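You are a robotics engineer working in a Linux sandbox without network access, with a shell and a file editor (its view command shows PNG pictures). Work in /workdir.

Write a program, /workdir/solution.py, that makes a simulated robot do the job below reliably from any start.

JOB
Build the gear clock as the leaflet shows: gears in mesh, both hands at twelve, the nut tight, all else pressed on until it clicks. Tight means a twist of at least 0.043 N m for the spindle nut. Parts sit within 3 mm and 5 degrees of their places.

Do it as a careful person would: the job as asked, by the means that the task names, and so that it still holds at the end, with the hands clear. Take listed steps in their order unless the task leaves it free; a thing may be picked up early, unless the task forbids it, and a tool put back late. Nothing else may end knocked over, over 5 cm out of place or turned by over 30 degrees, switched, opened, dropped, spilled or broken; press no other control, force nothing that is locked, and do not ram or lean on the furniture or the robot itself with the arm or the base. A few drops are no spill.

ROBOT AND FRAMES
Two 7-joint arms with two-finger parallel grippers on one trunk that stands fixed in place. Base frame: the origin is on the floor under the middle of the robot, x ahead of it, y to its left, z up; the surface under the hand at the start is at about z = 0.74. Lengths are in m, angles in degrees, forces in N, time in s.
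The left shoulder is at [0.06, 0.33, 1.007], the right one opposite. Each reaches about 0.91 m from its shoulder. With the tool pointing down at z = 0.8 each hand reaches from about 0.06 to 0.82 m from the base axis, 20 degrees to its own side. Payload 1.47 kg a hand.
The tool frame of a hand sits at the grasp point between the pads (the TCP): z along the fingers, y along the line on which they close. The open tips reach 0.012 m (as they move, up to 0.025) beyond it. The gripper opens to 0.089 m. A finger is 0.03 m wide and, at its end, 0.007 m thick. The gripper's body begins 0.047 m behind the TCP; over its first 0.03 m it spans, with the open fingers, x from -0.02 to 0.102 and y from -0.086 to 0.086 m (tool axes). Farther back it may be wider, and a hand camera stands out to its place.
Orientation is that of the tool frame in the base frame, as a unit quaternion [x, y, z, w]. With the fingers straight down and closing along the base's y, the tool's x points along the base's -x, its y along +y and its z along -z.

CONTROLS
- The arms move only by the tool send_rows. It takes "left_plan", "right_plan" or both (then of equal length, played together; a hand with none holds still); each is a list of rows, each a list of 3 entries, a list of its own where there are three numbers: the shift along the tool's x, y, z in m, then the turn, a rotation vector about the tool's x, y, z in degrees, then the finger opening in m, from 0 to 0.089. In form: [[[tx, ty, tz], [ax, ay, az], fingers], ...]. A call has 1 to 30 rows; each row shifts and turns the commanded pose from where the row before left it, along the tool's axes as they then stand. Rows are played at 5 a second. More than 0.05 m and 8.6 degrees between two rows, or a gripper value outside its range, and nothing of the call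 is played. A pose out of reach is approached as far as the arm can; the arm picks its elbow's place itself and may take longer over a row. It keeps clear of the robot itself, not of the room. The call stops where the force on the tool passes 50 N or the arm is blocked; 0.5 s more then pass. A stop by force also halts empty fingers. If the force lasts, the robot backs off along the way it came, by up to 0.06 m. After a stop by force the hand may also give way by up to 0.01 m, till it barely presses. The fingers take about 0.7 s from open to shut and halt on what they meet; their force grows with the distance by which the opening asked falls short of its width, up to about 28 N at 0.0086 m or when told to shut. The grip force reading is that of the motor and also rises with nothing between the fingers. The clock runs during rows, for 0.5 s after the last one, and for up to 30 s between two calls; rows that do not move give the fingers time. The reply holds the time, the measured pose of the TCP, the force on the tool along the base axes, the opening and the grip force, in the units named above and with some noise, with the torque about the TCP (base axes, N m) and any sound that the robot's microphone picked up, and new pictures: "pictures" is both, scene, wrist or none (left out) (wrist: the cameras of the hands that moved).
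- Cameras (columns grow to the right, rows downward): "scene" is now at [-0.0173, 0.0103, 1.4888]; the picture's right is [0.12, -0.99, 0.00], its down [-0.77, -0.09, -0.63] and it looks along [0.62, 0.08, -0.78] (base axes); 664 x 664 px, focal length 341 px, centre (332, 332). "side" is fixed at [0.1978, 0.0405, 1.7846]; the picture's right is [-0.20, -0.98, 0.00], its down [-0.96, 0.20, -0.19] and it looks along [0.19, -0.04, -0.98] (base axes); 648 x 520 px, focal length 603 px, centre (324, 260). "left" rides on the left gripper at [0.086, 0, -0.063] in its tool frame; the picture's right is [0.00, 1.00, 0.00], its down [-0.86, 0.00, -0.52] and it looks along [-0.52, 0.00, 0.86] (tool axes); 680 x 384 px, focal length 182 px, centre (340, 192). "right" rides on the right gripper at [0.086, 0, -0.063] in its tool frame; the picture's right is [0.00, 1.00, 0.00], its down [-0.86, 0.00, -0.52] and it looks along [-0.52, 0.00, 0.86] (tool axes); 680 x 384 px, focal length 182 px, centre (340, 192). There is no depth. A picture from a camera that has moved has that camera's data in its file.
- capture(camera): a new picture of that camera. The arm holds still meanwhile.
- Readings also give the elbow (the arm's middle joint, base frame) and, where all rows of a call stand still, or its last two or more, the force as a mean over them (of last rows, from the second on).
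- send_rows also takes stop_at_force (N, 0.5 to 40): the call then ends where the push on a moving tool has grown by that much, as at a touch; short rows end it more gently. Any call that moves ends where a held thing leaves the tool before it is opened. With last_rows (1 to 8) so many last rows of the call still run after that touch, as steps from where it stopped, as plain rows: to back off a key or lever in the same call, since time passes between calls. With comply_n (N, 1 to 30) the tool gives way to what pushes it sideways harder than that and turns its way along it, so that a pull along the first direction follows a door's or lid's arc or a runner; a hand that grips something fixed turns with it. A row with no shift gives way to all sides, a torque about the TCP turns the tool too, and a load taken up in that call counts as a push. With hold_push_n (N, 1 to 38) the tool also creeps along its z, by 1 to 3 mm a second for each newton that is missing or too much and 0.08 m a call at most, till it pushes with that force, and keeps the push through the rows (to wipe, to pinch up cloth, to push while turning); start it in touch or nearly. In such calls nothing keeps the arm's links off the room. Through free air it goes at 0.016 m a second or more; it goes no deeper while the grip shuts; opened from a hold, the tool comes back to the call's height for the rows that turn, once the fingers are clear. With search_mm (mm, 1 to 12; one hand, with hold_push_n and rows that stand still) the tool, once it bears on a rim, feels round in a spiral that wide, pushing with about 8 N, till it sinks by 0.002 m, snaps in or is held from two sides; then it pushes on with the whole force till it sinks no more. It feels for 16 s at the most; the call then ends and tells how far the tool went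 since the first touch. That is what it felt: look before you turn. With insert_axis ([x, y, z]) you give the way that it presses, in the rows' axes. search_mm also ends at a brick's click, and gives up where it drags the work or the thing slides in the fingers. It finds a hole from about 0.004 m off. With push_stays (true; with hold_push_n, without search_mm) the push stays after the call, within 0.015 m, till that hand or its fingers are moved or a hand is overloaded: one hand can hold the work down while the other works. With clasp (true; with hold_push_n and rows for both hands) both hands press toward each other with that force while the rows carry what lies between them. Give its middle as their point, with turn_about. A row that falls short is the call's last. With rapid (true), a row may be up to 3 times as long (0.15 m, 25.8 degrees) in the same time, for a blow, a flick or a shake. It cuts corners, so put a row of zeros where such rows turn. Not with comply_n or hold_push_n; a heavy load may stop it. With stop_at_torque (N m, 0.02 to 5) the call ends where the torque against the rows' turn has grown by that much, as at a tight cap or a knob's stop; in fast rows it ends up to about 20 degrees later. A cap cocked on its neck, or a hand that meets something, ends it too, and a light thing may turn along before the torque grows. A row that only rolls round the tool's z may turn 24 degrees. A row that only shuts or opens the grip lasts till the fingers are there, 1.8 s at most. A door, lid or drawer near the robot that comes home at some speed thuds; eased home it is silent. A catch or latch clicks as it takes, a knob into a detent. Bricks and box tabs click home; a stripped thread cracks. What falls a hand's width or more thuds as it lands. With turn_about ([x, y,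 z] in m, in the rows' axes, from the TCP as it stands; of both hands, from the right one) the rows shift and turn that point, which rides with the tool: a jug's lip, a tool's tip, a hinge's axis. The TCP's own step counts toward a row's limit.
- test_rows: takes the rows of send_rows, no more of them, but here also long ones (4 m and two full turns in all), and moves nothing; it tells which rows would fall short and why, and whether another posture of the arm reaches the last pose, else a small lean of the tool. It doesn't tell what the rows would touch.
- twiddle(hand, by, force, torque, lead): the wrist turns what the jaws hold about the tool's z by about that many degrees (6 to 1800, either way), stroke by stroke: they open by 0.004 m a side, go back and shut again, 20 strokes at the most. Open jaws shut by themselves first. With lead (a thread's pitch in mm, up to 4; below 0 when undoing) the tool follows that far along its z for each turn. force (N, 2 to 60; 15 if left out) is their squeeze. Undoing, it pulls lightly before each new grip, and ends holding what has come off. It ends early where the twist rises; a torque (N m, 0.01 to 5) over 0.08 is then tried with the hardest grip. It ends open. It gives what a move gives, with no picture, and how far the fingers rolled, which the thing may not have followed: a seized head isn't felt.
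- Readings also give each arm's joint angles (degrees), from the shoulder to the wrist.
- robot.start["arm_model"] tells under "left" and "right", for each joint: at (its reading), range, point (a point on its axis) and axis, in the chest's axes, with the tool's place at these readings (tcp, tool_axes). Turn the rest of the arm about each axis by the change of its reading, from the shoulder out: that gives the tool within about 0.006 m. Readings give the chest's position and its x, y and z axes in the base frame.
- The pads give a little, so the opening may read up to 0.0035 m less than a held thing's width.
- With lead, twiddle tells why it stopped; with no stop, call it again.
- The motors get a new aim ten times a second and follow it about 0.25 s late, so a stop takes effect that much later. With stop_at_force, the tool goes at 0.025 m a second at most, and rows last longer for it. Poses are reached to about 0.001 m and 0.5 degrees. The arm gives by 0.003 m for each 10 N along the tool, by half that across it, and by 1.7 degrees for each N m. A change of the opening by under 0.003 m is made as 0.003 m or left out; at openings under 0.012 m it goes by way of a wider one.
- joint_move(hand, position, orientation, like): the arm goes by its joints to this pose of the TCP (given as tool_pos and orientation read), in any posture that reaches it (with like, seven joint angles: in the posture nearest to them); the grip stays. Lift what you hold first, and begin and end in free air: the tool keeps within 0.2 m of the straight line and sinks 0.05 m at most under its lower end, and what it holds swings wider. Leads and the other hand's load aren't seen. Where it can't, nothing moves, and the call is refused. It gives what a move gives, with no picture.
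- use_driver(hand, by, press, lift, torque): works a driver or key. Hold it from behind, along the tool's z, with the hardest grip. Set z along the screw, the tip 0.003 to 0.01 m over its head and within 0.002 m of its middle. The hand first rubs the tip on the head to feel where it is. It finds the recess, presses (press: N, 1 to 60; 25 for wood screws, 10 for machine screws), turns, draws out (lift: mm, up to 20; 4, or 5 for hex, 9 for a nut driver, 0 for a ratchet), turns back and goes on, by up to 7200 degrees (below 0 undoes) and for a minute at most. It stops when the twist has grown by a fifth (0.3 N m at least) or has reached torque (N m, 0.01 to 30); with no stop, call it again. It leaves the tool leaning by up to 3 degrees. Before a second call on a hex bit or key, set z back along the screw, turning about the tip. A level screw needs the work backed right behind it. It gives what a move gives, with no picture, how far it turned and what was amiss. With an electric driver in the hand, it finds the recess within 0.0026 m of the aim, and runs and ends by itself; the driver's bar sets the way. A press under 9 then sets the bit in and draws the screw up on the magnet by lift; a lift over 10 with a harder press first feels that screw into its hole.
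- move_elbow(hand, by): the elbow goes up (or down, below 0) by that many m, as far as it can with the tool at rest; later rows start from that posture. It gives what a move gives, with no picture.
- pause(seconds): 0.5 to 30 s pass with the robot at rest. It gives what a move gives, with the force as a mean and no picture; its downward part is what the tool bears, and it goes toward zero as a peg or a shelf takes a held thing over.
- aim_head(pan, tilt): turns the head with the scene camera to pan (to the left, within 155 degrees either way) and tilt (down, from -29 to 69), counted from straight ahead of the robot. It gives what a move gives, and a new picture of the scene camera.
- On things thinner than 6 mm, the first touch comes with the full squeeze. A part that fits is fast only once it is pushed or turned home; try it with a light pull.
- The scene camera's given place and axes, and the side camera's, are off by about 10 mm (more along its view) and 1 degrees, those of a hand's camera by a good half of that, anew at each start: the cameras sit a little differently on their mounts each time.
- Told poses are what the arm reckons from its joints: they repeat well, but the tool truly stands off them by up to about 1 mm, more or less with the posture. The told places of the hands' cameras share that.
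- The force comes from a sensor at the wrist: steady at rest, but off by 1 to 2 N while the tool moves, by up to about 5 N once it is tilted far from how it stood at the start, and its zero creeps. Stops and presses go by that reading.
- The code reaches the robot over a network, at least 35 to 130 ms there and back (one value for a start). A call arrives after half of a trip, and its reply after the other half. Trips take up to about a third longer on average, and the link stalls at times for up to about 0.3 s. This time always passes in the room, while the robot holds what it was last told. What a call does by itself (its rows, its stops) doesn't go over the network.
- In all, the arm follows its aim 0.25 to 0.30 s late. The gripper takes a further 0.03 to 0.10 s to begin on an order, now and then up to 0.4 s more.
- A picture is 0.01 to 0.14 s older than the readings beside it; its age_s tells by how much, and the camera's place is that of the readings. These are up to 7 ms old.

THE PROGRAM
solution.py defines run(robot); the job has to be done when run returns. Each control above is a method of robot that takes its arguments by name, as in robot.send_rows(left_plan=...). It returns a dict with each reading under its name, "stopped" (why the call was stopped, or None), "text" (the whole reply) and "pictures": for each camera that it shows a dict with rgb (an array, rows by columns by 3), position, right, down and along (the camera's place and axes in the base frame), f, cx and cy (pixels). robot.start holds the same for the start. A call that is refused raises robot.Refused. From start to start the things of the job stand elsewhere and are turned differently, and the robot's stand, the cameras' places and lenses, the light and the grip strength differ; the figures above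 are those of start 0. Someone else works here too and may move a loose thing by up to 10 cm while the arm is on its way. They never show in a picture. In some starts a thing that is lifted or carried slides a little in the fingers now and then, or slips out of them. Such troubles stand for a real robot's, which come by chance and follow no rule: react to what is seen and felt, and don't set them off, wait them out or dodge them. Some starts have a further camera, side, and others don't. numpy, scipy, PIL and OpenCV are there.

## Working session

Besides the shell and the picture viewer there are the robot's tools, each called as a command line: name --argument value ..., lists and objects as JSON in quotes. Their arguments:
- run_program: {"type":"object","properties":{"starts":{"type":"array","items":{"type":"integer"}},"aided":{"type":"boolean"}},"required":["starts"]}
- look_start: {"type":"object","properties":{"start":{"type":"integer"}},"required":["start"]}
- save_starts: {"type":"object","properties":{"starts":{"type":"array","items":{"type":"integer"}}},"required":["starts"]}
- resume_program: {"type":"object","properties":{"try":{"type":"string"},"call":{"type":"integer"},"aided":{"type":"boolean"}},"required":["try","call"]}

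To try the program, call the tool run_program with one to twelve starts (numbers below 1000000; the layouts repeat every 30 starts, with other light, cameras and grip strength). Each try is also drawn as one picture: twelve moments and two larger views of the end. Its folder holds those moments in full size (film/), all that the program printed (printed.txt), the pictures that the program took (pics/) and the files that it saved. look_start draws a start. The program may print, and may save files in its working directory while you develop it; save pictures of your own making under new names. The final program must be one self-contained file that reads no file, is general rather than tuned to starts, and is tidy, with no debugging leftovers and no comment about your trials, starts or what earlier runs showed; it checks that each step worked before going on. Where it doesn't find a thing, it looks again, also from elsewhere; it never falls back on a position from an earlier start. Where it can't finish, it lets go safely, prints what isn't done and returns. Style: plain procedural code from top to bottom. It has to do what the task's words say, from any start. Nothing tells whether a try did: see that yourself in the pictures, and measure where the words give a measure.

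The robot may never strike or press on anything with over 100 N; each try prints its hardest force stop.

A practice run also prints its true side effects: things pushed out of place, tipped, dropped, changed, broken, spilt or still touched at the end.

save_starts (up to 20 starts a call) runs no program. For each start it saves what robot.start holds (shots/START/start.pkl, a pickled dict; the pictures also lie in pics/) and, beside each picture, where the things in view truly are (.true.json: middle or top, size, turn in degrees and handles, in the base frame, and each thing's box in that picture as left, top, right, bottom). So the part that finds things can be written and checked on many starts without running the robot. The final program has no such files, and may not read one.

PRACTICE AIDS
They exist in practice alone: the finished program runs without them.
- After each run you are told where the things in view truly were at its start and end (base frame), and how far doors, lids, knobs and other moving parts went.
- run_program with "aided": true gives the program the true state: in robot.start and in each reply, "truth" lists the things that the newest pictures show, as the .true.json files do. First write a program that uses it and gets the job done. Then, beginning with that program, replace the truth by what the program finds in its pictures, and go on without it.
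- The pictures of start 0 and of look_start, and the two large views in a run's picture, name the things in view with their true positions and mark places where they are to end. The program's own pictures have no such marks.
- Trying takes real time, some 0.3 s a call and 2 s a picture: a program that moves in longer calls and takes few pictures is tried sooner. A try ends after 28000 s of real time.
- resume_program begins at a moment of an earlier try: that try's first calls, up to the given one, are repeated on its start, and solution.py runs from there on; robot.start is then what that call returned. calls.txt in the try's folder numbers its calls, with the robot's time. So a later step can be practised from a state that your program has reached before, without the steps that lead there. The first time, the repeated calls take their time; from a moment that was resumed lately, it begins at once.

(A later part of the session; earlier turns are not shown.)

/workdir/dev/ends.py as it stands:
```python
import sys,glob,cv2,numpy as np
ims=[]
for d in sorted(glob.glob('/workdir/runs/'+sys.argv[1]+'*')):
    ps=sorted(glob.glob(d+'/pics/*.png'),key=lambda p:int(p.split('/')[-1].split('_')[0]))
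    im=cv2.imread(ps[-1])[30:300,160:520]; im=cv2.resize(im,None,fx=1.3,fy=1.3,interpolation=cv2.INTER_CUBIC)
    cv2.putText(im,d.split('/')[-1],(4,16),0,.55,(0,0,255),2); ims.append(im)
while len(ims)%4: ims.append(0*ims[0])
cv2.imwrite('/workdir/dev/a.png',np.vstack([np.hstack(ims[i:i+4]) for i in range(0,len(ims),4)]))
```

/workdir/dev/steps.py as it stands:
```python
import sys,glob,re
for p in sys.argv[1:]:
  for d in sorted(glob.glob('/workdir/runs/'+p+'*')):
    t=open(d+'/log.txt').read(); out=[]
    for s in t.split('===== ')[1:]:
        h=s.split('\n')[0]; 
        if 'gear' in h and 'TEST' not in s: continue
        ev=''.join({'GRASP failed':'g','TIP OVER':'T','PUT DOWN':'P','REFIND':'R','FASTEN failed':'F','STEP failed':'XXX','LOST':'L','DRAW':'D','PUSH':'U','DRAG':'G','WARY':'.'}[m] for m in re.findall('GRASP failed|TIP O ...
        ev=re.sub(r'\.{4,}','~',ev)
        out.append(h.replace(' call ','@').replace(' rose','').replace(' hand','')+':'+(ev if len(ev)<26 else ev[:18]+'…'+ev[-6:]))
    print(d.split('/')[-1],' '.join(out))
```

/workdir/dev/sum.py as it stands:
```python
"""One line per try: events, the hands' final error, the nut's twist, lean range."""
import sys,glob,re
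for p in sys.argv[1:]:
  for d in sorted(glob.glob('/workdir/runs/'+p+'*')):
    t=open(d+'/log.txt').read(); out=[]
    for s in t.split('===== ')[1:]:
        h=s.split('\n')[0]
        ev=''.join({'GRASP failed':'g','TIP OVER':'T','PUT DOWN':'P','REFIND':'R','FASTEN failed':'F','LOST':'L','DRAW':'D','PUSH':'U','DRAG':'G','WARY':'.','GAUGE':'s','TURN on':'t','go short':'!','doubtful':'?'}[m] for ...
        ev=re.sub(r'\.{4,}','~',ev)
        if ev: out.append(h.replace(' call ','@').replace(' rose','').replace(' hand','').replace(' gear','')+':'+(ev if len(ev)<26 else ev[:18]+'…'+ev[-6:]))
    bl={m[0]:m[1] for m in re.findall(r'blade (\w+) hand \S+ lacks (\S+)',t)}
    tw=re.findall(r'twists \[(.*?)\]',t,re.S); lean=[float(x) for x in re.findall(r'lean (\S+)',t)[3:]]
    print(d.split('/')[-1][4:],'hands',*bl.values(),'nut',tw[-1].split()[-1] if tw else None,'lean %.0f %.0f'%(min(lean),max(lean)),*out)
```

run_program --starts '[72,73,74,75,76,77,78,79,80,81,82,83]'

```text
start 72: the program ran to its end; ended at 1784 s after 1154 calls; force stops 0; side effects: none; picture: runs/046_start72/film.png
truly, at the start (base frame, m): clock plaque middle [0.391, 0.073, 0.764], turned -86.0 degrees; brass gear middle [0.318, 0.277, 0.752], turned 22.0 degrees; silver gear middle [0.316, 0.357, 0.752], turned -13.0 degrees; copper gear middle [0.398, 0.359, 0.752], turned 8.0 degrees; black gear middle [0.4, 0.277, 0.752], turned -20.0 degrees; red axle cap middle [0.3, 0.427, 0.752], turned -90.0 degrees; red axle cap middle [0.346, 0.427, 0.752], turned -90.0 degrees; red axle cap middle [0.392, 0.427, 0.752], turned -90.0 degrees; red axle cap middle [0.438, 0.427, 0.752], turned -90.0 degrees; hour pearl middle [0.293, -0.149, 0.753], turned -85.0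 degrees; hour pearl middle [0.297, -0.201, 0.753], turned -85.0 degrees; hour pearl middle [0.301, -0.253, 0.753], turned -85.0 degrees; hour pearl middle [0.305, -0.305, 0.753], turned -85.0 degrees; cream rose stud middle [0.351, -0.199, 0.756], turned -85.0 degrees; pink rose stud middle [0.36, -0.314, 0.756], turned -85.0 degrees; brown rose stud middle [0.346, -0.141, 0.756], turned -85.0 degrees
truly, at the end (base frame, m): clock plaque middle [0.389, 0.067, 0.764], turned -85.0 degrees; brass gear middle [0.431, 0.028, 0.766], turned -19.0 degrees; silver gear middle [0.42, -0.011, 0.766], turned -35.0 degrees; copper gear middle [0.382, -0.011, 0.766], turned -24.0 degrees; black gear middle [0.366, 0.022, 0.766], turned -34.0 degrees; red axle cap middle [0.382, -0.011, 0.779], turned -156.0 degrees; red axle cap middle [0.366, 0.022, 0.779], turned -147.0 degrees; red axle cap middle [0.42, -0.011, 0.779], turned -142.0 degrees; red axle cap middle [0.431, 0.029, 0.779], turned -147.0 degrees; hour pearl middle [0.385, 0.172, 0.768], turned -80.0 degrees; hour pearl middle [0.436, 0.129, 0.768], turned -140.0 degrees; hour pearl middle [0.392, 0.079, 0.768], turned -63.0 degrees; hour pearl middle [0.342, 0.122, 0.768], turned -44.0 degrees; cream rose stud middle [0.453, 0.074, 0.768], turned -65.0 degrees; pink rose stud middle [0.454, -0.03, 0.768], turned -38.0 degrees; brown rose stud middle [0.341, -0.039, 0.768], turned -71.0 degrees
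The clock is built.

start 73: the program ran to its end; ended at 1778 s after 1128 calls; force stops 0; side effects: none; picture: runs/046_start73/film.png
truly, at the start (base frame, m): clock plaque middle [0.601, -0.024, 0.764], turned -88.0 degrees; brass gear middle [0.518, 0.177, 0.752], turned 22.0 degrees; silver gear middle [0.516, 0.257, 0.752], turned -13.0 degrees; copper gear middle [0.598, 0.259, 0.752], turned 8.0 degrees; black gear middle [0.6, 0.177, 0.752], turned -20.0 degrees; red axle cap middle [0.5, 0.327, 0.752], turned -90.0 degrees; red axle cap middle [0.546, 0.327, 0.752], turned -90.0 degrees; red axle cap middle [0.592, 0.327, 0.752], turned -90.0 degrees; red axle cap middle [0.638, 0.327, 0.752], turned -90.0 degrees; hour pearl middle [0.525, -0.234, 0.753], turned -99.0 degrees; hour pearl middle [0.517, -0.286, 0.753], turned -99.0 degrees; hour pearl middle [0.508, -0.337, 0.753], turned -99.0 degrees; hour pearl middle [0.499, -0.388, 0.753], turned -99.0 degrees; cream rose stud middle [0.569, -0.296, 0.756], turned -99.0 degrees; pink rose stud middle [0.55, -0.411, 0.756], turned -99.0 degrees; brown rose stud middle [0.579, -0.239, 0.756], turned -99.0 degrees
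truly, at the end (base frame, m): clock plaque middle [0.611, -0.06, 0.764], turned -81.0 degrees; brass gear middle [0.655, -0.096, 0.766], turned 5.0 degrees; silver gear middle [0.648, -0.136, 0.766], turned -28.0 degrees; copper gear middle [0.61, -0.139, 0.766], turned -22.0 degrees; black gear middle [0.592, -0.107, 0.766], turned -25.0 degrees; red axle cap middle [0.61, -0.139, 0.779], turned -110.0 degrees; red axle cap middle [0.592, -0.107, 0.779], turned -132.0 degrees; red axle cap middle [0.648, -0.136, 0.779], turned -111.0 degrees; red axle cap middle [0.655, -0.096, 0.78], turned -105.0 degrees; hour pearl middle [0.613, -0.049, 0.768], turned -76.0 degrees; hour pearl middle [0.652, 0.005, 0.768], turned -51.0 degrees; hour pearl middle [0.559, -0.01, 0.768], turned -71.0 degrees; hour pearl middle [0.598, 0.044, 0.768], turned -54.0 degrees; cream rose stud middle [0.674, -0.049, 0.768], turned -77.0 degrees; pink rose stud middle [0.683, -0.152, 0.768], turned -65.0 degrees; brown rose stud middle [0.572, -0.17, 0.768], turned -92.0 degrees
The clock is built.

start 74: the program ran to its end; ended at 1811 s after 1185 calls; force stops 0; side effects: none; picture: runs/046_start74/film.png
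truly, at the start (base frame, m): clock plaque middle [0.489, -0.069, 0.764], turned 15.0 degrees; brass gear middle [0.418, 0.127, 0.752], turned 22.0 degrees; silver gear middle [0.416, 0.207, 0.752], turned -13.0 degrees; copper gear middle [0.498, 0.209, 0.752], turned 8.0 degrees; black gear middle [0.5, 0.127, 0.752], turned -20.0 degrees; red axle cap middle [0.4, 0.277, 0.752], turned -90.0 degrees; red axle cap middle [0.446, 0.277, 0.752], turned -90.0 degrees; red axle cap middle [0.492, 0.277, 0.752], turned -90.0 degrees; red axle cap middle [0.538, 0.277, 0.752], turned -90.0 degrees; hour pearl middle [0.409, -0.286, 0.753], turned -96.0 degrees; hour pearl middle [0.404, -0.337, 0.753], turned -96.0 degrees; hour pearl middle [0.399, -0.389, 0.753], turned -96.0 degrees; hour pearl middle [0.394, -0.441, 0.753], turned -96.0 degrees; cream rose stud middle [0.457, -0.344, 0.756], turned -96.0 degrees; pink rose stud middle [0.446, -0.46, 0.756], turned -96.0 degrees; brown rose stud middle [0.463, -0.287, 0.756], turned -96.0 degrees
truly, at the end (base frame, m): clock plaque middle [0.402, -0.101, 0.764], turned 15.0 degrees; brass gear middle [0.432, -0.053, 0.766], turned 24.0 degrees; silver gear middle [0.473, -0.056, 0.766], turned -19.0 degrees; copper gear middle [0.48, -0.094, 0.766], turned -12.0 degrees; black gear middle [0.45, -0.115, 0.766], turned -28.0 degrees; red axle cap middle [0.45, -0.115, 0.779], turned -121.0 degrees; red axle cap middle [0.48, -0.094, 0.779], turned -126.0 degrees; red axle cap middle [0.432, -0.053, 0.78], turned -121.0 degrees; red axle cap middle [0.473, -0.056, 0.779], turned -120.0 degrees; hour pearl middle [0.332, -0.067, 0.768], turned -60.0 degrees; hour pearl middle [0.39, -0.1, 0.768], turned -56.0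 degrees; hour pearl middle [0.357, -0.158, 0.768], turned -62.0 degrees; hour pearl middle [0.3, -0.125, 0.768], turned -33.0 degrees; cream rose stud middle [0.383, -0.039, 0.768], turned -55.0 degrees; pink rose stud middle [0.485, -0.018, 0.768], turned -96.0 degrees; brown rose stud middle [0.515, -0.127, 0.768], turned -78.0 degrees
The clock is built.

start 75: the program ran to its end; ended at 1406 s after 928 calls; force stops 0; side effects: none; picture: runs/046_start75/film.png
truly, at the start (base frame, m): clock plaque middle [0.492, -0.035, 0.764], turned -91.0 degrees; brass gear middle [0.363, 0.176, 0.752], turned 19.0 degrees; silver gear middle [0.365, 0.256, 0.752], turned -16.0 degrees; copper gear middle [0.447, 0.254, 0.752], turned 5.0 degrees; black gear middle [0.445, 0.172, 0.752], turned -23.0 degrees; red axle cap middle [0.352, 0.327, 0.752], turned -93.0 degrees; red axle cap middle [0.398, 0.324, 0.752], turned -93.0 degrees; red axle cap middle [0.444, 0.322, 0.752], turned -93.0 degrees; red axle cap middle [0.49, 0.32, 0.752], turned -93.0 degrees; hour pearl middle [0.355, -0.24, 0.753], turned -94.0 degrees; hour pearl middle [0.352, -0.292, 0.753], turned -94.0 degrees; hour pearl middle [0.348, -0.344, 0.753], turned -94.0 degrees; hour pearl middle [0.345, -0.396, 0.753], turned -94.0 degrees; cream rose stud middle [0.405, -0.297, 0.756], turned -94.0 degrees; pink rose stud middle [0.397, -0.413, 0.756], turned -94.0 degrees; brown rose stud middle [0.409, -0.239, 0.756], turned -94.0 degrees
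truly, at the end (base frame, m): clock plaque middle [0.492, -0.033, 0.764], turned -91.0 degrees; brass gear middle [0.529, -0.076, 0.766], turned 21.0 degrees; silver gear middle [0.515, -0.114, 0.766], turned -40.0 degrees; copper gear middle [0.477, -0.11, 0.766], turned -30.0 degrees; black gear middle [0.465, -0.076, 0.766], turned -1.0 degrees; red axle cap middle [0.477, -0.11, 0.779], turned -126.0 degrees; red axle cap middle [0.465, -0.076, 0.779], turned -143.0 degrees; red axle cap middle [0.515, -0.114, 0.779], turned -128.0 degrees; red axle cap middle [0.529, -0.075, 0.779], turned -126.0 degrees; hour pearl middle [0.496, 0.072, 0.768], turned -80.0 degrees; hour pearl middle [0.543, 0.025, 0.768], turned -56.0 degrees; hour pearl middle [0.496, -0.022, 0.768], turned -50.0 degrees; hour pearl middle [0.449, 0.025, 0.768], turned -33.0 degrees; cream rose stud middle [0.555, -0.033, 0.768], turned -60.0 degrees; pink rose stud middle [0.547, -0.136, 0.768], turned -48.0 degrees; brown rose stud middle [0.434, -0.134, 0.768], turned -73.0 degrees
The clock is built.

start 76: the program ran to its end; ended at 2240 s after 1342 calls; force stops 0; side effects: none; picture: runs/046_start76/film.png
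truly, at the start (base frame, m): clock plaque middle [0.571, -0.087, 0.764], turned -90.0 degrees; brass gear middle [0.464, 0.128, 0.752], turned 23.0 degrees; silver gear middle [0.461, 0.208, 0.752], turned -12.0 degrees; copper gear middle [0.543, 0.211, 0.752], turned 9.0 degrees; black gear middle [0.546, 0.129, 0.752], turned -19.0 degrees; red axle cap middle [0.444, 0.278, 0.752], turned -89.0 degrees; red axle cap middle [0.49, 0.278, 0.752], turned -89.0 degrees; red axle cap middle [0.536, 0.279, 0.752], turned -89.0 degrees; red axle cap middle [0.582, 0.279, 0.752], turned -89.0 degrees; hour pearl middle [0.457, -0.292, 0.753], turned -95.0 degrees; hour pearl middle [0.452, -0.343, 0.753], turned -95.0 degrees; hour pearl middle [0.448, -0.395, 0.753], turned -95.0 degrees; hour pearl middle [0.443, -0.447, 0.753], turned -95.0 degrees; cream rose stud middle [0.506, -0.35, 0.756], turned -95.0 degrees; pink rose stud middle [0.495, -0.465, 0.756], turned -95.0 degrees; brown rose stud middle [0.511, -0.292, 0.756], turned -95.0 degrees
truly, at the end (base frame, m): clock plaque middle [0.569, -0.092, 0.764], turned -89.0 degrees; brass gear middle [0.607, -0.133, 0.766], turned 2.0 degrees; silver gear middle [0.594, -0.172, 0.766], turned -4.0 degrees; copper gear middle [0.556, -0.169, 0.766], turned -31.0 degrees; black gear middle [0.543, -0.135, 0.766], turned -36.0 degrees; red axle cap middle [0.543, -0.135, 0.779], turned -150.0 degrees; red axle cap middle [0.556, -0.17, 0.78], turned -122.0 degrees; red axle cap middle [0.594, -0.172, 0.779], turned -137.0 degrees; red axle cap middle [0.607, -0.133, 0.779], turned -107.0 degrees; hour pearl middle [0.573, -0.081, 0.768], turned -71.0 degrees; hour pearl middle [0.619, -0.033, 0.768],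 turned -42.0 degrees; hour pearl middle [0.571, 0.013, 0.768], turned -55.0 degrees; hour pearl middle [0.525, -0.035, 0.768], turned -41.0 degrees; cream rose stud middle [0.632, -0.09, 0.768], turned -42.0 degrees; pink rose stud middle [0.627, -0.193, 0.768], turned -55.0 degrees; brown rose stud middle [0.514, -0.195, 0.768], turned -86.0 degrees
The clock is built.

start 77: the program ran to its end; ended at 1458 s after 968 calls; force stops 0; side effects: none; picture: runs/046_start77/film.png
truly, at the start (base frame, m): clock plaque middle [0.527, -0.027, 0.764], turned -89.0 degrees; brass gear middle [0.468, 0.177, 0.752], turned 22.0 degrees; silver gear middle [0.466, 0.257, 0.752], turned -13.0 degrees; copper gear middle [0.548, 0.259, 0.752], turned 8.0 degrees; black gear middle [0.55, 0.177, 0.752], turned -20.0 degrees; red axle cap middle [0.45, 0.327, 0.752], turned -90.0 degrees; red axle cap middle [0.496, 0.327, 0.752], turned -90.0 degrees; red axle cap middle [0.542, 0.327, 0.752], turned -90.0 degrees; red axle cap middle [0.588, 0.327, 0.752], turned -90.0 degrees; hour pearl middle [0.452, -0.245, 0.753], turned -90.0 degrees; hour pearl middle [0.452, -0.297, 0.753], turned -90.0 degrees; hour pearl middle [0.452, -0.349, 0.753], turned -90.0 degrees; hour pearl middle [0.452, -0.401, 0.753], turned -90.0 degrees; cream rose stud middle [0.506, -0.299, 0.756], turned -90.0 degrees; pink rose stud middle [0.506, -0.415, 0.756], turned -90.0 degrees; brown rose stud middle [0.506, -0.241, 0.756], turned -90.0 degrees
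truly, at the end (base frame, m): clock plaque middle [0.525, -0.026, 0.764], turned -88.0 degrees; brass gear middle [0.565, -0.067, 0.766], turned 2.0 degrees; silver gear middle [0.553, -0.106, 0.766], turned -38.0 degrees; copper gear middle [0.514, -0.104, 0.766], turned -1.0 degrees; black gear middle [0.5, -0.07, 0.766], turned -34.0 degrees; red axle cap middle [0.5, -0.07, 0.779], turned -129.0 degrees; red axle cap middle [0.514, -0.104, 0.78], turned -134.0 degrees; red axle cap middle [0.552, -0.106, 0.779], turned -122.0 degrees; red axle cap middle [0.565, -0.067, 0.779], turned -127.0 degrees; hour pearl middle [0.574, 0.034, 0.768], turned -69.0 degrees; hour pearl middle [0.48, 0.03, 0.768], turned -49.0 degrees; hour pearl middle [0.529, -0.015, 0.768], turned -51.0 degrees; hour pearl middle [0.525, 0.079, 0.768], turned -32.0 degrees; cream rose stud middle [0.588, -0.023, 0.768], turned -64.0 degrees; pink rose stud middle [0.586, -0.126, 0.768], turned -46.0 degrees; brown rose stud middle [0.473, -0.13, 0.768], turned -72.0 degrees
The clock is built.

start 78: the program ran to its end; ended at 1552 s after 1006 calls; force stops 0; side effects: none; picture: runs/046_start78/film.png
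truly, at the start (base frame, m): clock plaque middle [0.579, -0.022, 0.764], turned -169.0 degrees; brass gear middle [0.516, 0.219, 0.752], turned 24.0 degrees; silver gear middle [0.512, 0.299, 0.752], turned -11.0 degrees; copper gear middle [0.593, 0.304, 0.752], turned 10.0 degrees; black gear middle [0.598, 0.222, 0.752], turned -18.0 degrees; red axle cap middle [0.493, 0.368, 0.752], turned -88.0 degrees; red axle cap middle [0.539, 0.37, 0.752], turned -88.0 degrees; red axle cap middle [0.584, 0.372, 0.752], turned -88.0 degrees; red axle cap middle [0.63, 0.373, 0.752], turned -88.0 degrees; hour pearl middle [0.502, -0.195, 0.753], turned -90.0 degrees; hour pearl middle [0.502, -0.247, 0.753], turned -90.0 degrees; hour pearl middle [0.502, -0.299, 0.753], turned -90.0 degrees; hour pearl middle [0.502, -0.351, 0.753], turned -90.0 degrees; cream rose stud middle [0.556, -0.249, 0.756], turned -90.0 degrees; pink rose stud middle [0.556, -0.365, 0.756], turned -90.0 degrees; brown rose stud middle [0.556, -0.191, 0.756], turned -90.0 degrees
truly, at the end (base frame, m): clock plaque middle [0.551, -0.021, 0.764], turned -168.0 degrees; brass gear middle [0.518, -0.067, 0.766], turned -1.0 degrees; silver gear middle [0.477, -0.061, 0.766], turned -36.0 degrees; copper gear middle [0.472, -0.023, 0.766], turned -20.0 degrees; black gear middle [0.503, -0.004, 0.766], turned -25.0 degrees; red axle cap middle [0.472, -0.023, 0.779], turned -129.0 degrees; red axle cap middle [0.503, -0.004, 0.78], turned -130.0 degrees; red axle cap middle [0.477, -0.061, 0.779], turned -131.0 degrees; red axle cap middle [0.518, -0.067, 0.779], turned -129.0 degrees; hour pearl middle [0.654, -0.003, 0.768], turned -83.0 degrees; hour pearl middle [0.562, -0.022, 0.768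], turned -65.0 degrees; hour pearl middle [0.618, -0.059, 0.768], turned -66.0 degrees; hour pearl middle [0.599, 0.033, 0.768], turned -52.0 degrees; cream rose stud middle [0.565, -0.083, 0.768], turned -68.0 degrees; pink rose stud middle [0.463, -0.098, 0.768], turned -104.0 degrees; brown rose stud middle [0.439, 0.013, 0.768], turned -60.0 degrees
The clock is built.

start 79: the program ran to its end; ended at 1702 s after 1110 calls; force stops 0; side effects: none; picture: runs/046_start79/film.png
truly, at the start (base frame, m): clock plaque middle [0.48, -0.001, 0.764], turned -90.0 degrees; brass gear middle [0.368, 0.227, 0.752], turned 22.0 degrees; silver gear middle [0.366, 0.307, 0.752], turned -13.0 degrees; copper gear middle [0.448, 0.309, 0.752], turned 8.0 degrees; black gear middle [0.45, 0.227, 0.752], turned -20.0 degrees; red axle cap middle [0.35, 0.377, 0.752], turned -90.0 degrees; red axle cap middle [0.396, 0.377, 0.752], turned -90.0 degrees; red axle cap middle [0.442, 0.377, 0.752], turned -90.0 degrees; red axle cap middle [0.488, 0.377, 0.752], turned -90.0 degrees; hour pearl middle [0.352, -0.195, 0.753], turned -90.0 degrees; hour pearl middle [0.352, -0.247, 0.753], turned -90.0 degrees; hour pearl middle [0.352, -0.299, 0.753], turned -90.0 degrees; hour pearl middle [0.352, -0.351, 0.753], turned -90.0 degrees; cream rose stud middle [0.406, -0.249, 0.756], turned -90.0 degrees; pink rose stud middle [0.406, -0.365, 0.756], turned -90.0 degrees; brown rose stud middle [0.406, -0.191, 0.756], turned -90.0 degrees
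truly, at the end (base frame, m): clock plaque middle [0.479, -0.002, 0.764], turned -89.0 degrees; brass gear middle [0.518, -0.044, 0.766], turned -20.0 degrees; silver gear middle [0.504, -0.083, 0.766], turned -44.0 degrees; copper gear middle [0.467, -0.08, 0.766], turned 0.0 degrees; black gear middle [0.453, -0.046, 0.766], turned -43.0 degrees; red axle cap middle [0.453, -0.045, 0.779], turned -124.0 degrees; red axle cap middle [0.466, -0.08, 0.779], turned -127.0 degrees; red axle cap middle [0.504, -0.083, 0.779], turned -140.0 degrees; red axle cap middle [0.518, -0.044, 0.779], turned -135.0 degrees; hour pearl middle [0.482, 0.103, 0.768], turned -69.0 degrees; hour pearl middle [0.53, 0.056, 0.768], turned -55.0 degrees; hour pearl middle [0.483, 0.009, 0.768], turned -53.0 degrees; hour pearl middle [0.436, 0.055, 0.768], turned -40.0 degrees; cream rose stud middle [0.543, 0.0, 0.768], turned -62.0 degrees; pink rose stud middle [0.537, -0.104, 0.768], turned -45.0 degrees; brown rose stud middle [0.424, -0.105, 0.768], turned -73.0 degrees
The clock is built.

start 80: the program ran to its end; ended at 1536 s after 1037 calls; force stops 0; side effects: none; picture: runs/046_start80/film.png
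truly, at the start (base frame, m): clock plaque middle [0.542, -0.084, 0.764], turned -162.0 degrees; brass gear middle [0.455, 0.133, 0.752], turned 19.0 degrees; silver gear middle [0.457, 0.213, 0.752], turned -16.0 degrees; copper gear middle [0.539, 0.211, 0.752], turned 5.0 degrees; black gear middle [0.537, 0.129, 0.752], turned -23.0 degrees; red axle cap middle [0.445, 0.284, 0.752], turned -93.0 degrees; red axle cap middle [0.49, 0.281, 0.752], turned -93.0 degrees; red axle cap middle [0.536, 0.279, 0.752], turned -93.0 degrees; red axle cap middle [0.582, 0.277, 0.752], turned -93.0 degrees; hour pearl middle [0.452, -0.295, 0.753], turned -90.0 degrees; hour pearl middle [0.452, -0.347, 0.753], turned -90.0 degrees; hour pearl middle [0.452, -0.399, 0.753], turned -90.0 degrees; hour pearl middle [0.452, -0.451, 0.753], turned -90.0 degrees; cream rose stud middle [0.506, -0.349, 0.756], turned -90.0 degrees; pink rose stud middle [0.506, -0.465, 0.756], turned -90.0 degrees; brown rose stud middle [0.506, -0.291, 0.756], turned -90.0 degrees
truly, at the end (base frame, m): clock plaque middle [0.489, -0.081, 0.764], turned -162.0 degrees; brass gear middle [0.461, -0.13, 0.766], turned 20.0 degrees; silver gear middle [0.42, -0.128, 0.766], turned -16.0 degrees; copper gear middle [0.411, -0.091, 0.766], turned 4.0 degrees; black gear middle [0.44, -0.069, 0.766], turned -5.0 degrees; red axle cap middle [0.419, -0.128, 0.78], turned -129.0 degrees; red axle cap middle [0.44, -0.069, 0.779], turned -121.0 degrees; red axle cap middle [0.411, -0.091, 0.78], turned -122.0 degrees; red axle cap middle [0.461, -0.13, 0.779], turned -127.0 degrees; hour pearl middle [0.501, -0.081, 0.768], turned -66.0 degrees; hour pearl middle [0.56, -0.112, 0.768], turned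 -59.0 degrees; hour pearl middle [0.531, -0.022, 0.768], turned -47.0 degrees; hour pearl middle [0.59, -0.053, 0.768], turned -56.0 degrees; cream rose stud middle [0.509, -0.142, 0.768], turned -58.0 degrees; pink rose stud middle [0.409, -0.166, 0.768], turned -94.0 degrees; brown rose stud middle [0.374, -0.059, 0.768], turned -53.0 degrees
The clock is built.

start 81: the program ran to its end; ended at 1528 s after 963 calls; force stops 0; side effects: none; picture: runs/046_start81/film.png
truly, at the start (base frame, m): clock plaque middle [0.535, 0.021, 0.764], turned 164.0 degrees; brass gear middle [0.444, 0.237, 0.752], turned 14.0 degrees; silver gear middle [0.453, 0.317, 0.752], turned -21.0 degrees; copper gear middle [0.535, 0.308, 0.752], turned 0.0 degrees; black gear middle [0.526, 0.227, 0.752], turned -28.0 degrees; red axle cap middle [0.446, 0.389, 0.752], turned -98.0 degrees; red axle cap middle [0.492, 0.383, 0.752], turned -98.0 degrees; red axle cap middle [0.537, 0.377, 0.752], turned -98.0 degrees; red axle cap middle [0.583, 0.37, 0.752], turned -98.0 degrees; hour pearl middle [0.452, -0.195, 0.753], turned -90.0 degrees; hour pearl middle [0.452, -0.247, 0.753], turned -90.0 degrees; hour pearl middle [0.452, -0.299, 0.753], turned -90.0 degrees; hour pearl middle [0.452, -0.351, 0.753], turned -90.0 degrees; cream rose stud middle [0.506, -0.249, 0.756], turned -90.0 degrees; pink rose stud middle [0.506, -0.365, 0.756], turned -90.0 degrees; brown rose stud middle [0.506, -0.191, 0.756], turned -90.0 degrees
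truly, at the end (base frame, m): clock plaque middle [0.533, 0.019, 0.764], turned 162.0 degrees; brass gear middle [0.482, -0.005, 0.766], turned -22.0 degrees; silver gear middle [0.45, 0.02, 0.766], turned -12.0 degrees; copper gear middle [0.464, 0.056, 0.766], turned -37.0 degrees; black gear middle [0.501, 0.057, 0.766], turned -33.0 degrees; red axle cap middle [0.501, 0.057, 0.78], turned -152.0 degrees; red axle cap middle [0.464, 0.056, 0.779], turned -134.0 degrees; red axle cap middle [0.449, 0.021, 0.779], turned -144.0 degrees; red axle cap middle [0.482, -0.005, 0.779], turned -139.0 degrees; hour pearl middle [0.573, -0.048, 0.768], turned -80.0 degrees; hour pearl middle [0.543, 0.011, 0.768], turned -60.0 degrees; hour pearl middle [0.602, 0.042, 0.768], turned -51.0 degrees; hour pearl middle [0.632, -0.018, 0.768], turned -50.0 degrees; cream rose stud middle [0.514, -0.043, 0.768], turned -37.0 degrees; pink rose stud middle [0.418, -0.005, 0.768], turned -33.0 degrees; brown rose stud middle [0.453, 0.103, 0.768], turned -65.0 degrees
The clock is built.

start 82: the program ran to its end; ended at 1636 s after 1074 calls; force stops 0; side effects: none; picture: runs/046_start82/film.png
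truly, at the start (base frame, m): clock plaque middle [0.536, 0.068, 0.764], turned -166.0 degrees; brass gear middle [0.454, 0.29, 0.752], turned 15.0 degrees; silver gear middle [0.462, 0.369, 0.752], turned -20.0 degrees; copper gear middle [0.544, 0.361, 0.752], turned 1.0 degrees; black gear middle [0.536, 0.28, 0.752], turned -27.0 degrees; red axle cap middle [0.455, 0.441, 0.752], turned -97.0 degrees; red axle cap middle [0.501, 0.435, 0.752], turned -97.0 degrees; red axle cap middle [0.546, 0.429, 0.752], turned -97.0 degrees; red axle cap middle [0.592, 0.424, 0.752], turned -97.0 degrees; hour pearl middle [0.452, -0.145, 0.753], turned -90.0 degrees; hour pearl middle [0.452, -0.197, 0.753], turned -90.0 degrees; hour pearl middle [0.452, -0.249, 0.753], turned -90.0 degrees; hour pearl middle [0.452, -0.301, 0.753], turned -90.0 degrees; cream rose stud middle [0.506, -0.199, 0.756], turned -90.0 degrees; pink rose stud middle [0.506, -0.315, 0.756], turned -90.0 degrees; brown rose stud middle [0.506, -0.141, 0.756], turned -90.0 degrees
truly, at the end (base frame, m): clock plaque middle [0.533, 0.068, 0.764], turned -166.0 degrees; brass gear middle [0.502, 0.021, 0.766], turned -16.0 degrees; silver gear middle [0.461, 0.025, 0.766], turned -70.0 degrees; copper gear middle [0.455, 0.063, 0.766], turned -37.0 degrees; black gear middle [0.485, 0.083, 0.766], turned -63.0 degrees; red axle cap middle [0.455, 0.063, 0.779], turned -153.0 degrees; red axle cap middle [0.485, 0.083, 0.779], turned -141.0 degrees; red axle cap middle [0.461, 0.025, 0.779], turned -148.0 degrees; red axle cap middle [0.502, 0.021, 0.779], turned -146.0 degrees; hour pearl middle [0.545, 0.067, 0.768], turned -82.0 degrees; hour pearl middle [0.602, 0.033, 0.768], turned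 -77.0 degrees; hour pearl middle [0.578, 0.124, 0.768], turned -72.0 degrees; hour pearl middle [0.636, 0.091, 0.768], turned -71.0 degrees; cream rose stud middle [0.55, 0.007, 0.768], turned -82.0 degrees; pink rose stud middle [0.448, -0.012, 0.768], turned -107.0 degrees; brown rose stud middle [0.42, 0.097, 0.768], turned -81.0 degrees
The clock is built.

start 83: the program ran to its end; ended at 1660 s after 1136 calls; force stops 0; side effects: none; picture: runs/046_start83/film.png
truly, at the start (base frame, m): clock plaque middle [0.488, -0.096, 0.764], turned -82.0 degrees; brass gear middle [0.369, 0.122, 0.752], turned 25.0 degrees; silver gear middle [0.363, 0.201, 0.752], turned -10.0 degrees; copper gear middle [0.444, 0.208, 0.752], turned 11.0 degrees; black gear middle [0.451, 0.127, 0.752], turned -17.0 degrees; red axle cap middle [0.342, 0.27, 0.752], turned -87.0 degrees; red axle cap middle [0.388, 0.273, 0.752], turned -87.0 degrees; red axle cap middle [0.434, 0.276, 0.752], turned -87.0 degrees; red axle cap middle [0.48, 0.278, 0.752], turned -87.0 degrees; hour pearl middle [0.348, -0.299, 0.753], turned -88.0 degrees; hour pearl middle [0.35, -0.351, 0.753], turned -88.0 degrees; hour pearl middle [0.351, -0.403, 0.753], turned -88.0 degrees; hour pearl middle [0.353, -0.455, 0.753], turned -88.0 degrees; cream rose stud middle [0.404, -0.351, 0.756], turned -88.0 degrees; pink rose stud middle [0.407, -0.467, 0.756], turned -88.0 degrees; brown rose stud middle [0.402, -0.294, 0.756], turned -88.0 degrees
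truly, at the end (base frame, m): clock plaque middle [0.489, -0.1, 0.764], turned -82.0 degrees; brass gear middle [0.532, -0.137, 0.766], turned 8.0 degrees; silver gear middle [0.524, -0.177, 0.766], turned -36.0 degrees; copper gear middle [0.485, -0.179, 0.766], turned 7.0 degrees; black gear middle [0.468, -0.146, 0.766], turned 2.0 degrees; red axle cap middle [0.468, -0.146, 0.779], turned -112.0 degrees; red axle cap middle [0.523, -0.177, 0.78], turned -116.0 degrees; red axle cap middle [0.485, -0.179, 0.78], turned -121.0 degrees; red axle cap middle [0.532, -0.137, 0.779], turned -114.0 degrees; hour pearl middle [0.479, 0.004, 0.768], turned -55.0 degrees; hour pearl middle [0.531, -0.036, 0.768], turned -48.0 degrees; hour pearl middle [0.491, -0.089, 0.768], turned -39.0 degrees; hour pearl middle [0.438, -0.048, 0.768], turned -26.0 degrees; cream rose stud middle [0.552, -0.091, 0.768], turned -34.0 degrees; pink rose stud middle [0.558, -0.194, 0.768], turned -50.0 degrees; brown rose stud middle [0.446, -0.209, 0.768], turned -75.0 degrees
The clock is built.
```

```bash
cd /workdir; python3 dev/sum.py 046; python3 dev/steps.py 046; python3 dev/ends.py 046
```

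```text
start72 hands 0.81 1.05 nut 0.06 lean -64 43 pearl@318:!LP pearl@418:. pearl@461:. pearl@506:. hour@549:t minute@619:t
start73 hands -0.02 1.37 nut 0.07 lean -72 19 brass@66:DRDR silver@124:P copper@182:P cap@263:P cap@318:P cap@379:P nut@796:s
start74 hands 0.91 1.18 nut 0.13 lean -29 76 pearl@500:s pearl@557:s pearl@607:s
start75 hands 1.56 1.27 nut 0.11 lean -53 72 silver@77:s
start76 hands 0.59 0.95 nut 0.08 lean -91 44 silver@81:g copper@137:P cap@228:P cap@287:P cap@348:P pearl@473:s pearl@552:s pearl@608:s pearl@664:s pink@1007:!LTPTPTsL
start77 hands 0.99 0.54 nut 0.07 lean -83 67
start78 hands 6.19 -1.59 nut 0.07 lean -76 77 brass@48:DRL
start79 hands 1.8 0.78 nut 0.1 lean -60 67 cap@265:s cap@312:g
start80 hands 8.18 0.45 nut 0.11 lean -64 80 pearl@377:s hour@518:st
start81 hands -1.0 -0.71 nut 0.11 lean -81 64 hour@509:t minute@574:t
start82 hands -1.23 -1.56 nut 0.08 lean -77 66 pearl@425:P pearl@490:P
start83 hands 1.69 0.49 nut 0.12 lean -57 74 pearl@439:gs pearl@493:s pearl@545:s pearl@611:s hour@661:s cream@950:s
046_start72 cap@164: cap@200: cap@240: cap@280: pearl@318:LP pearl@418:. pearl@461:. pearl@506:. hour@549: minute@619: nut@679: cream@976: pink@1015: brown@1062: teal@1102:
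046_start73 cap@263:P cap@318:P cap@379:P cap@442: pearl@479: pearl@531: pearl@577: pearl@637: hour@685: minute@727: nut@796: cream@972: pink@1008: brown@1045: teal@1080:
046_start74 cap@292: cap@328: cap@367: cap@457: pearl@500: pearl@557: pearl@607: pearl@651: hour@689: minute@731: nut@840: cream@1017: pink@1057: brown@1102: teal@1142:
046_start75 cap@174: cap@211: cap@245: cap@282: pearl@314: pearl@365: pearl@410: pearl@451: hour@518: minute@562: nut@609: cream@772: pink@807: brown@843: teal@876:
046_start76 cap@228:P cap@287:P cap@348:P cap@396: pearl@473: pearl@552: pearl@608: pearl@664: hour@713: minute@759: nut@810: cream@966: pink@1007:LTPTPTL brown@1252: teal@1290:
046_start77 cap@172: cap@209: cap@247: cap@278: pearl@314: pearl@364: pearl@409: pearl@456: hour@502: minute@548: nut@593: cream@764: pink@804: brown@855: teal@912:
046_start78 cap@227: cap@260: cap@295: cap@331: pearl@362: pearl@414: pearl@457: pearl@501: hour@560: minute@603: nut@643: cream@838: pink@873: brown@920: teal@959:
046_start79 cap@265: cap@312:g cap@360: cap@395: pearl@479: pearl@526: pearl@568: pearl@619: hour@658: minute@706: nut@752: cream@929: pink@969: brown@1012: teal@1051:
046_start80 cap@196: cap@229: cap@262: cap@294: pearl@330: pearl@377: pearl@433: pearl@473: hour@518: minute@603: nut@645: cream@838: pink@874: brown@943: teal@982:
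046_start81 cap@164: cap@204: cap@240: cap@280: pearl@310: pearl@360: pearl@405: pearl@454: hour@509: minute@574: nut@634: cream@808: pink@845: brown@878: teal@912:
046_start82 cap@184: cap@220: cap@255: cap@289: pearl@325: pearl@379: pearl@425:P pearl@490:P hour@559: minute@611: nut@654: cream@837: pink@880: brown@945: teal@1001:
046_start83 cap@211: cap@270: cap@317: cap@387: pearl@439:g pearl@493: pearl@545: pearl@611: hour@661: minute@713: nut@766: cream@950: pink@1002: brown@1038: teal@1075:
```

View /workdir/dev/a.png

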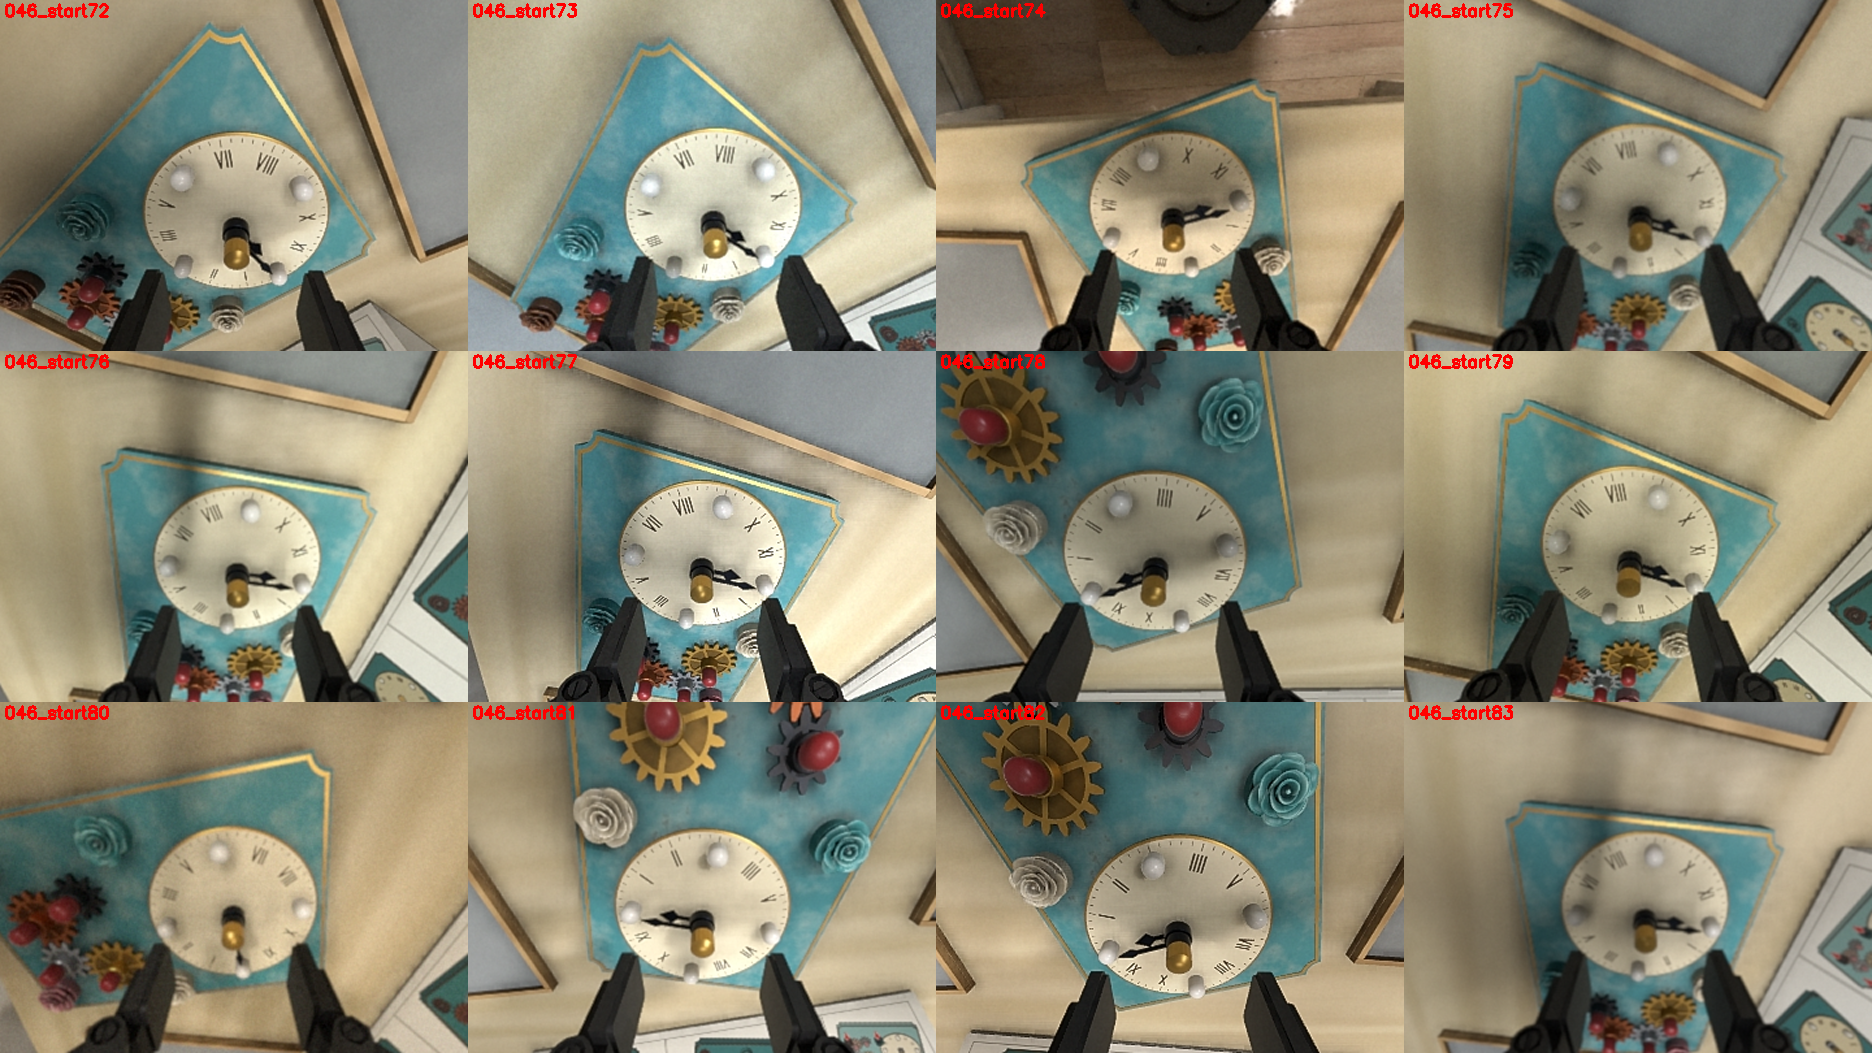

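```bash
cd /workdir; for s in 78 80; do grep -B2 "blade" runs/046_start$s/log.txt | grep -E "blade|pic" | cut -c1-100; echo; done; grep -A1 twists runs/046_start72/log.txt | cut -c1-160; grep twists runs/046_start7[378]/log.txt | cut -c1-160; cat dev/sum.py
```

```text
  blade hour hand 0.75 lacks -1.79
  blade minute hand 0.68 lacks -1.49
  blade hour hand 0.55 lacks -2.05
  blade hour hand 0.27 lacks 0.03
  blade hour hand 0.17 lacks 6.19
  blade minute hand 0.68 lacks -1.59

  blade hour hand 0.68 lacks 2.79
  blade hour hand 0.67 lacks -1.2
  blade minute hand 0.56 lacks -0.76
  blade minute hand 0.51 lacks -0.38
  blade minute hand 0.49 lacks 0.83
  blade hour hand 0.51 lacks -1.62
  blade hour hand 0.27 lacks -5.02
  blade hour hand 0.12 lacks 8.18
  blade minute hand 0.57 lacks -1.27
  blade minute hand 0.36 lacks -0.55
  blade minute hand 0.39 lacks 0.45

   twists [ 0.01  0.01  0.01  0.    0.01 -0.03 -0.02  0.    0.  ] 14.0
   !! None stopped in row 2 (right hand): the torque grew by the amount asked; the commanded pose is now the measured one
--
   twists [ 0.04  0.06  0.04 -0.04  0.    0.02  0.02  0.03  0.    0.02  0.  ] 14.0
   !! None stopped in row 2 (right hand): the torque grew by the amount asked; the commanded pose is now the measured one
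--
   twists [0.09 0.09 0.07 0.04 0.03 0.01 0.03 0.02 0.01 0.   0.  ] 14.0
   !! None stopped in row 2 (right hand): the torque grew by the amount asked; the commanded pose is now the measured one
--
   twists [ 0.08  0.05  0.06  0.04  0.05  0.01  0.03  0.04  0.01  0.   -0.01] 14.0
   !! None stopped in row 2 (right hand): the torque grew by the amount asked; the commanded pose is now the measured one
--
   twists [ 0.08  0.05  0.07  0.04  0.04  0.01 -0.01  0.03  0.02 -0.01  0.    0.02  0.05  0.05  0.05] 13.7
   !! None stopped in row 2 (right hand): the torque grew by the amount asked; the commanded pose is now the measured one
--
   twists [ 0.09  0.07  0.05  0.04  0.05  0.    0.02  0.01 -0.03 -0.01] 14.0
   !! None stopped in row 2 (right hand): the torque grew by the amount asked; the commanded pose is now the measured one
--
   twists [ 0.07  0.06  0.05  0.04  0.03 -0.02  0.01  0.    0.01] 13.7
   !! None stopped in row 2 (right hand): the torque grew by the amount asked; the commanded pose is now the measured one
--
   twists [ 0.05  0.07  0.08  0.05  0.01  0.    0.03  0.02  0.02 -0.01 -0.01  0.03  0.07  0.06  0.06] 13.7
  touch: foot 23.69 gap 0.0 False
runs/046_start73/log.txt:   twists [0.05 0.03 0.04 0.06 0.06 0.05 0.05 0.07 0.09 0.07] 14.0
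runs/046_start77/log.txt:   twists [0.03 0.02 0.06 0.07 0.08 0.05 0.07 0.1  0.07] 13.9
runs/046_start78/log.txt:   twists [0.04 0.03 0.05 0.07 0.07 0.06 0.08 0.07 0.08 0.07 0.05 0.1  0.06 0.05 0.06] 14.0
runs/046_start78/log.txt:   twists [ 0.02 -0.02  0.02  0.03  0.03  0.07  0.07  0.07  0.1   0.07  0.06  0.1   0.07  0.08  0.07] 14.0
"""One line per try: events, the hands' final error, the nut's twist, lean range."""
import sys,glob,re
for p in sys.argv[1:]:
  for d in sorted(glob.glob('/workdir/runs/'+p+'*')):
    t=open(d+'/log.txt').read(); out=[]
    for s in t.split('===== ')[1:]:
        h=s.split('\n')[0]
        ev=''.join({'GRASP failed':'g','TIP OVER':'T','PUT DOWN':'P','REFIND':'R','FASTEN failed':'F','LOST':'L','DRAW':'D','PUSH':'U','DRAG':'G','WARY':'.','GAUGE':'s','TURN on':'t','go short':'!','doubtful':'?'}[m] for m in re.findall('GRASP failed|TIP OVER|PUT DOWN|REFIND|FASTEN failed|LOST|DRAW|PUSH|DRAG|WARY|GAUGE|TURN on|go short|doubtful',s))
        ev=re.sub(r'\.{4,}','~',ev)
        if ev: out.append(h.replace(' call ','@').replace(' rose','').replace(' hand','').replace(' gear','')+':'+(ev if len(ev)<26 else ev[:18]+'…'+ev[-6:]))
    bl={m[0]:m[1] for m in re.findall(r'blade (\w+) hand \S+ lacks (\S+)',t)}
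    tw=re.findall(r'twists \[(.*?)\]',t,re.S); lean=[float(x) for x in re.findall(r'lean (\S+)',t)[3:]]
    print(d.split('/')[-1][4:],'hands',*bl.values(),'nut',tw[-1].split()[-1] if tw else None,'lean %.0f %.0f'%(min(lean),max(lean)),*out)
```

```bash
cd /workdir; awk '/===== nut/,/===== cream/' runs/046_start72/log.txt | grep -vE "pic|  at |plaque|!!" | cut -c1-170 | tail -60; for s in 73 74 75 76 77 78 79 80 81 82 83; do awk '/===== nut/,/===== cream/' runs/046_start$s/log.txt | grep -E "stroke|touch: foot" | tail -2 | cut -c1-60 | tr '\n' ' '; echo; done
```

```text
===== nut call 679
  survey (0, -270) right 
   spotted [ 422.55 -246.47  744.86   -0.  ] 0.69 0
   spotted [ 422.51 -246.33  744.86   -0.  ] 0.56 0
  choice 1.32 right -22.0 0 25.7 crowding [3.74]
  felt -0.06 yaw -22.0 shift 0
  grip 13.7 [  0.36   0.6  -27.9   22.26] [ 422.55 -246.35  744.8 ]
  lift pull 0.0
  held [ -0.8    0.19 -27.9   22.26] change [-1.17 -0.41 -0.   -0.  ] score 0.54
  sunk 1.99 foot 28.01 xy err [-0.39 -0.2 ]
  touch: foot 28.56 gap 0.0 False
  stroke 0 gap 14.0 zero 0.02 0.04 [0.01 0.33 0.05]
  stroke 1 gap 13.7 zero 0.02 0.01 [0.21 0.23 0.25]
  stroke 2 gap 14.0 zero 0.02 0.03 [-0.09  0.03 -0.15]
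  stroke 3 gap 13.7 zero 0.02 0.02 [-0.59 -0.07 -0.45]
  stroke 4 gap 14.0 zero 0.02 0.02 [-0.29  0.03 -0.15]
  stroke 5 gap 13.7 zero 0.02 0.03 [0.06 0.26 0.23]
  stroke 6 gap 14.0 zero 0.01 0.01 [-0.14 -0.24  0.33]
  stroke 7 gap 13.7 zero 0.01 0.02 [ 0.46  0.36 -0.17]
  stroke 8 gap 13.7 zero 0.02 0.02 [0.16 0.06 0.13]
  stroke 9 gap 14.0 zero 0.02 0.02 [ 0.26 -0.34  0.13]
  stroke 10 gap 13.7 zero 0.02 0.02 [0.2  0.38 0.17]
  stroke 11 gap 14.0 zero 0.02 0.03 [-0.2  -0.02  0.07]
  stroke 12 gap 14.0 zero 0.02 0.03 [-0.3  -0.22  0.27]
  stroke 13 gap 14.0 zero 0.02 0.03 [ 0.4   0.28 -0.23]
   resists -0.04 -97.7
  stroke 14 gap 13.7 zero 0.03 0.01 [-0.7  -0.32 -0.33]
   twists [ 0.01  0.01  0.01  0.    0.01 -0.03 -0.02  0.    0.  ] 14.0
   resists -0.03 11.02
  stroke 15 gap 14.0 zero 0.01 0.01 [-0.05  0.06  0.12]
   twists [ 0.04  0.06  0.04 -0.04  0.    0.02  0.02  0.03  0.    0.02  0.  ] 14.0
   resists -0.04 6.19
  stroke 16 gap 14.0 zero 0.02 0.04 [ 0.05  0.06 -0.08]
   twists [0.09 0.09 0.07 0.04 0.03 0.01 0.03 0.02 0.01 0.   0.  ] 14.0
   resists -0.06 5.96
  stroke 17 gap 14.0 zero 0.02 0.03 [0.05 0.16 0.12]
   twists [ 0.08  0.05  0.06  0.04  0.05  0.01  0.03  0.04  0.01  0.   -0.01] 14.0
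   resists -0.05 6.07
  stroke 18 gap 14.0 zero 0.02 0.02 [-0.75 -0.44 -0.28]
   twists [ 0.08  0.05  0.07  0.04  0.04  0.01 -0.01  0.03  0.02 -0.01  0.    0.02  0.05  0.05  0.05] 13.7
   resists -0.02 -3.67
  stroke 19 gap 14.0 zero 0.02 0.09 [ 0.75 -0.14  0.12]
   twists [ 0.09  0.07  0.05  0.04  0.05  0.    0.02  0.01 -0.03 -0.01] 14.0
   resists -0.03 7.34
  stroke 20 gap 14.0 zero 0.03 0.04 [-0.07 -0.16 -0.32]
   twists [ 0.07  0.06  0.05  0.04  0.03 -0.02  0.01  0.    0.01] 13.7
   resists -0.06 10.91
  stroke 21 gap 14.0 zero 0.02 0.03 [ 0.13 -0.16  0.88]
   twists [ 0.05  0.07  0.08  0.05  0.01  0.    0.03  0.02  0.02 -0.01 -0.01  0.03  0.07  0.06  0.06] 13.7
  touch: foot 23.69 gap 0.0 False
===== cream rose call 976
  stroke 17 gap 14.0 zero 0.0 0.02 [-0.09  0.23 -0.22]   touch: foot 23.39 gap 0.0 False 
  stroke 16 gap 13.7 zero 0.01 0.03 [-0.48 -0.11 -0.09]   touch: foot 23.41 gap 0.0 False 
  stroke 16 gap 14.0 zero -0.02 0.01 [ 0.13 -0.24  0.42]   touch: foot 23.72 gap 0.0 False 
  stroke 17 gap 13.7 zero 0.0 0.03 [ 0.26  0.21 -0.33]   touch: foot 23.78 gap 0.0 False 
  stroke 16 gap 13.6 zero -0.02 -0.01 [-0.49 -0.63 -0.25]   touch: foot 23.65 gap 0.0 False 
  stroke 18 gap 13.5 zero -0.01 -0.04 [ 0.04 -0.07  0.34]   touch: foot 23.34 gap 0.0 False 
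  stroke 16 gap 14.0 zero 0.0 -0.02 [0.36 0.34 0.31]   touch: foot 23.72 gap 0.0 False 
  stroke 18 gap 13.9 zero -0.01 0.04 [ 0.16 -0.4  -0.31]   touch: foot 23.49 gap 0.0 False 
  stroke 17 gap 13.6 zero 0.0 0.02 [ 1.15 -1.06  0.51]   touch: foot 23.42 gap 0.0 False 
  stroke 17 gap 13.6 zero 0.01 0.0 [ 0.26 -0.09  0.38]   touch: foot 22.88 gap 0.0 False 
  stroke 17 gap 13.6 zero -0.01 0.02 [-0.28 -0.06 -0.51]   touch: foot 23.6 gap 0.0 False 
```

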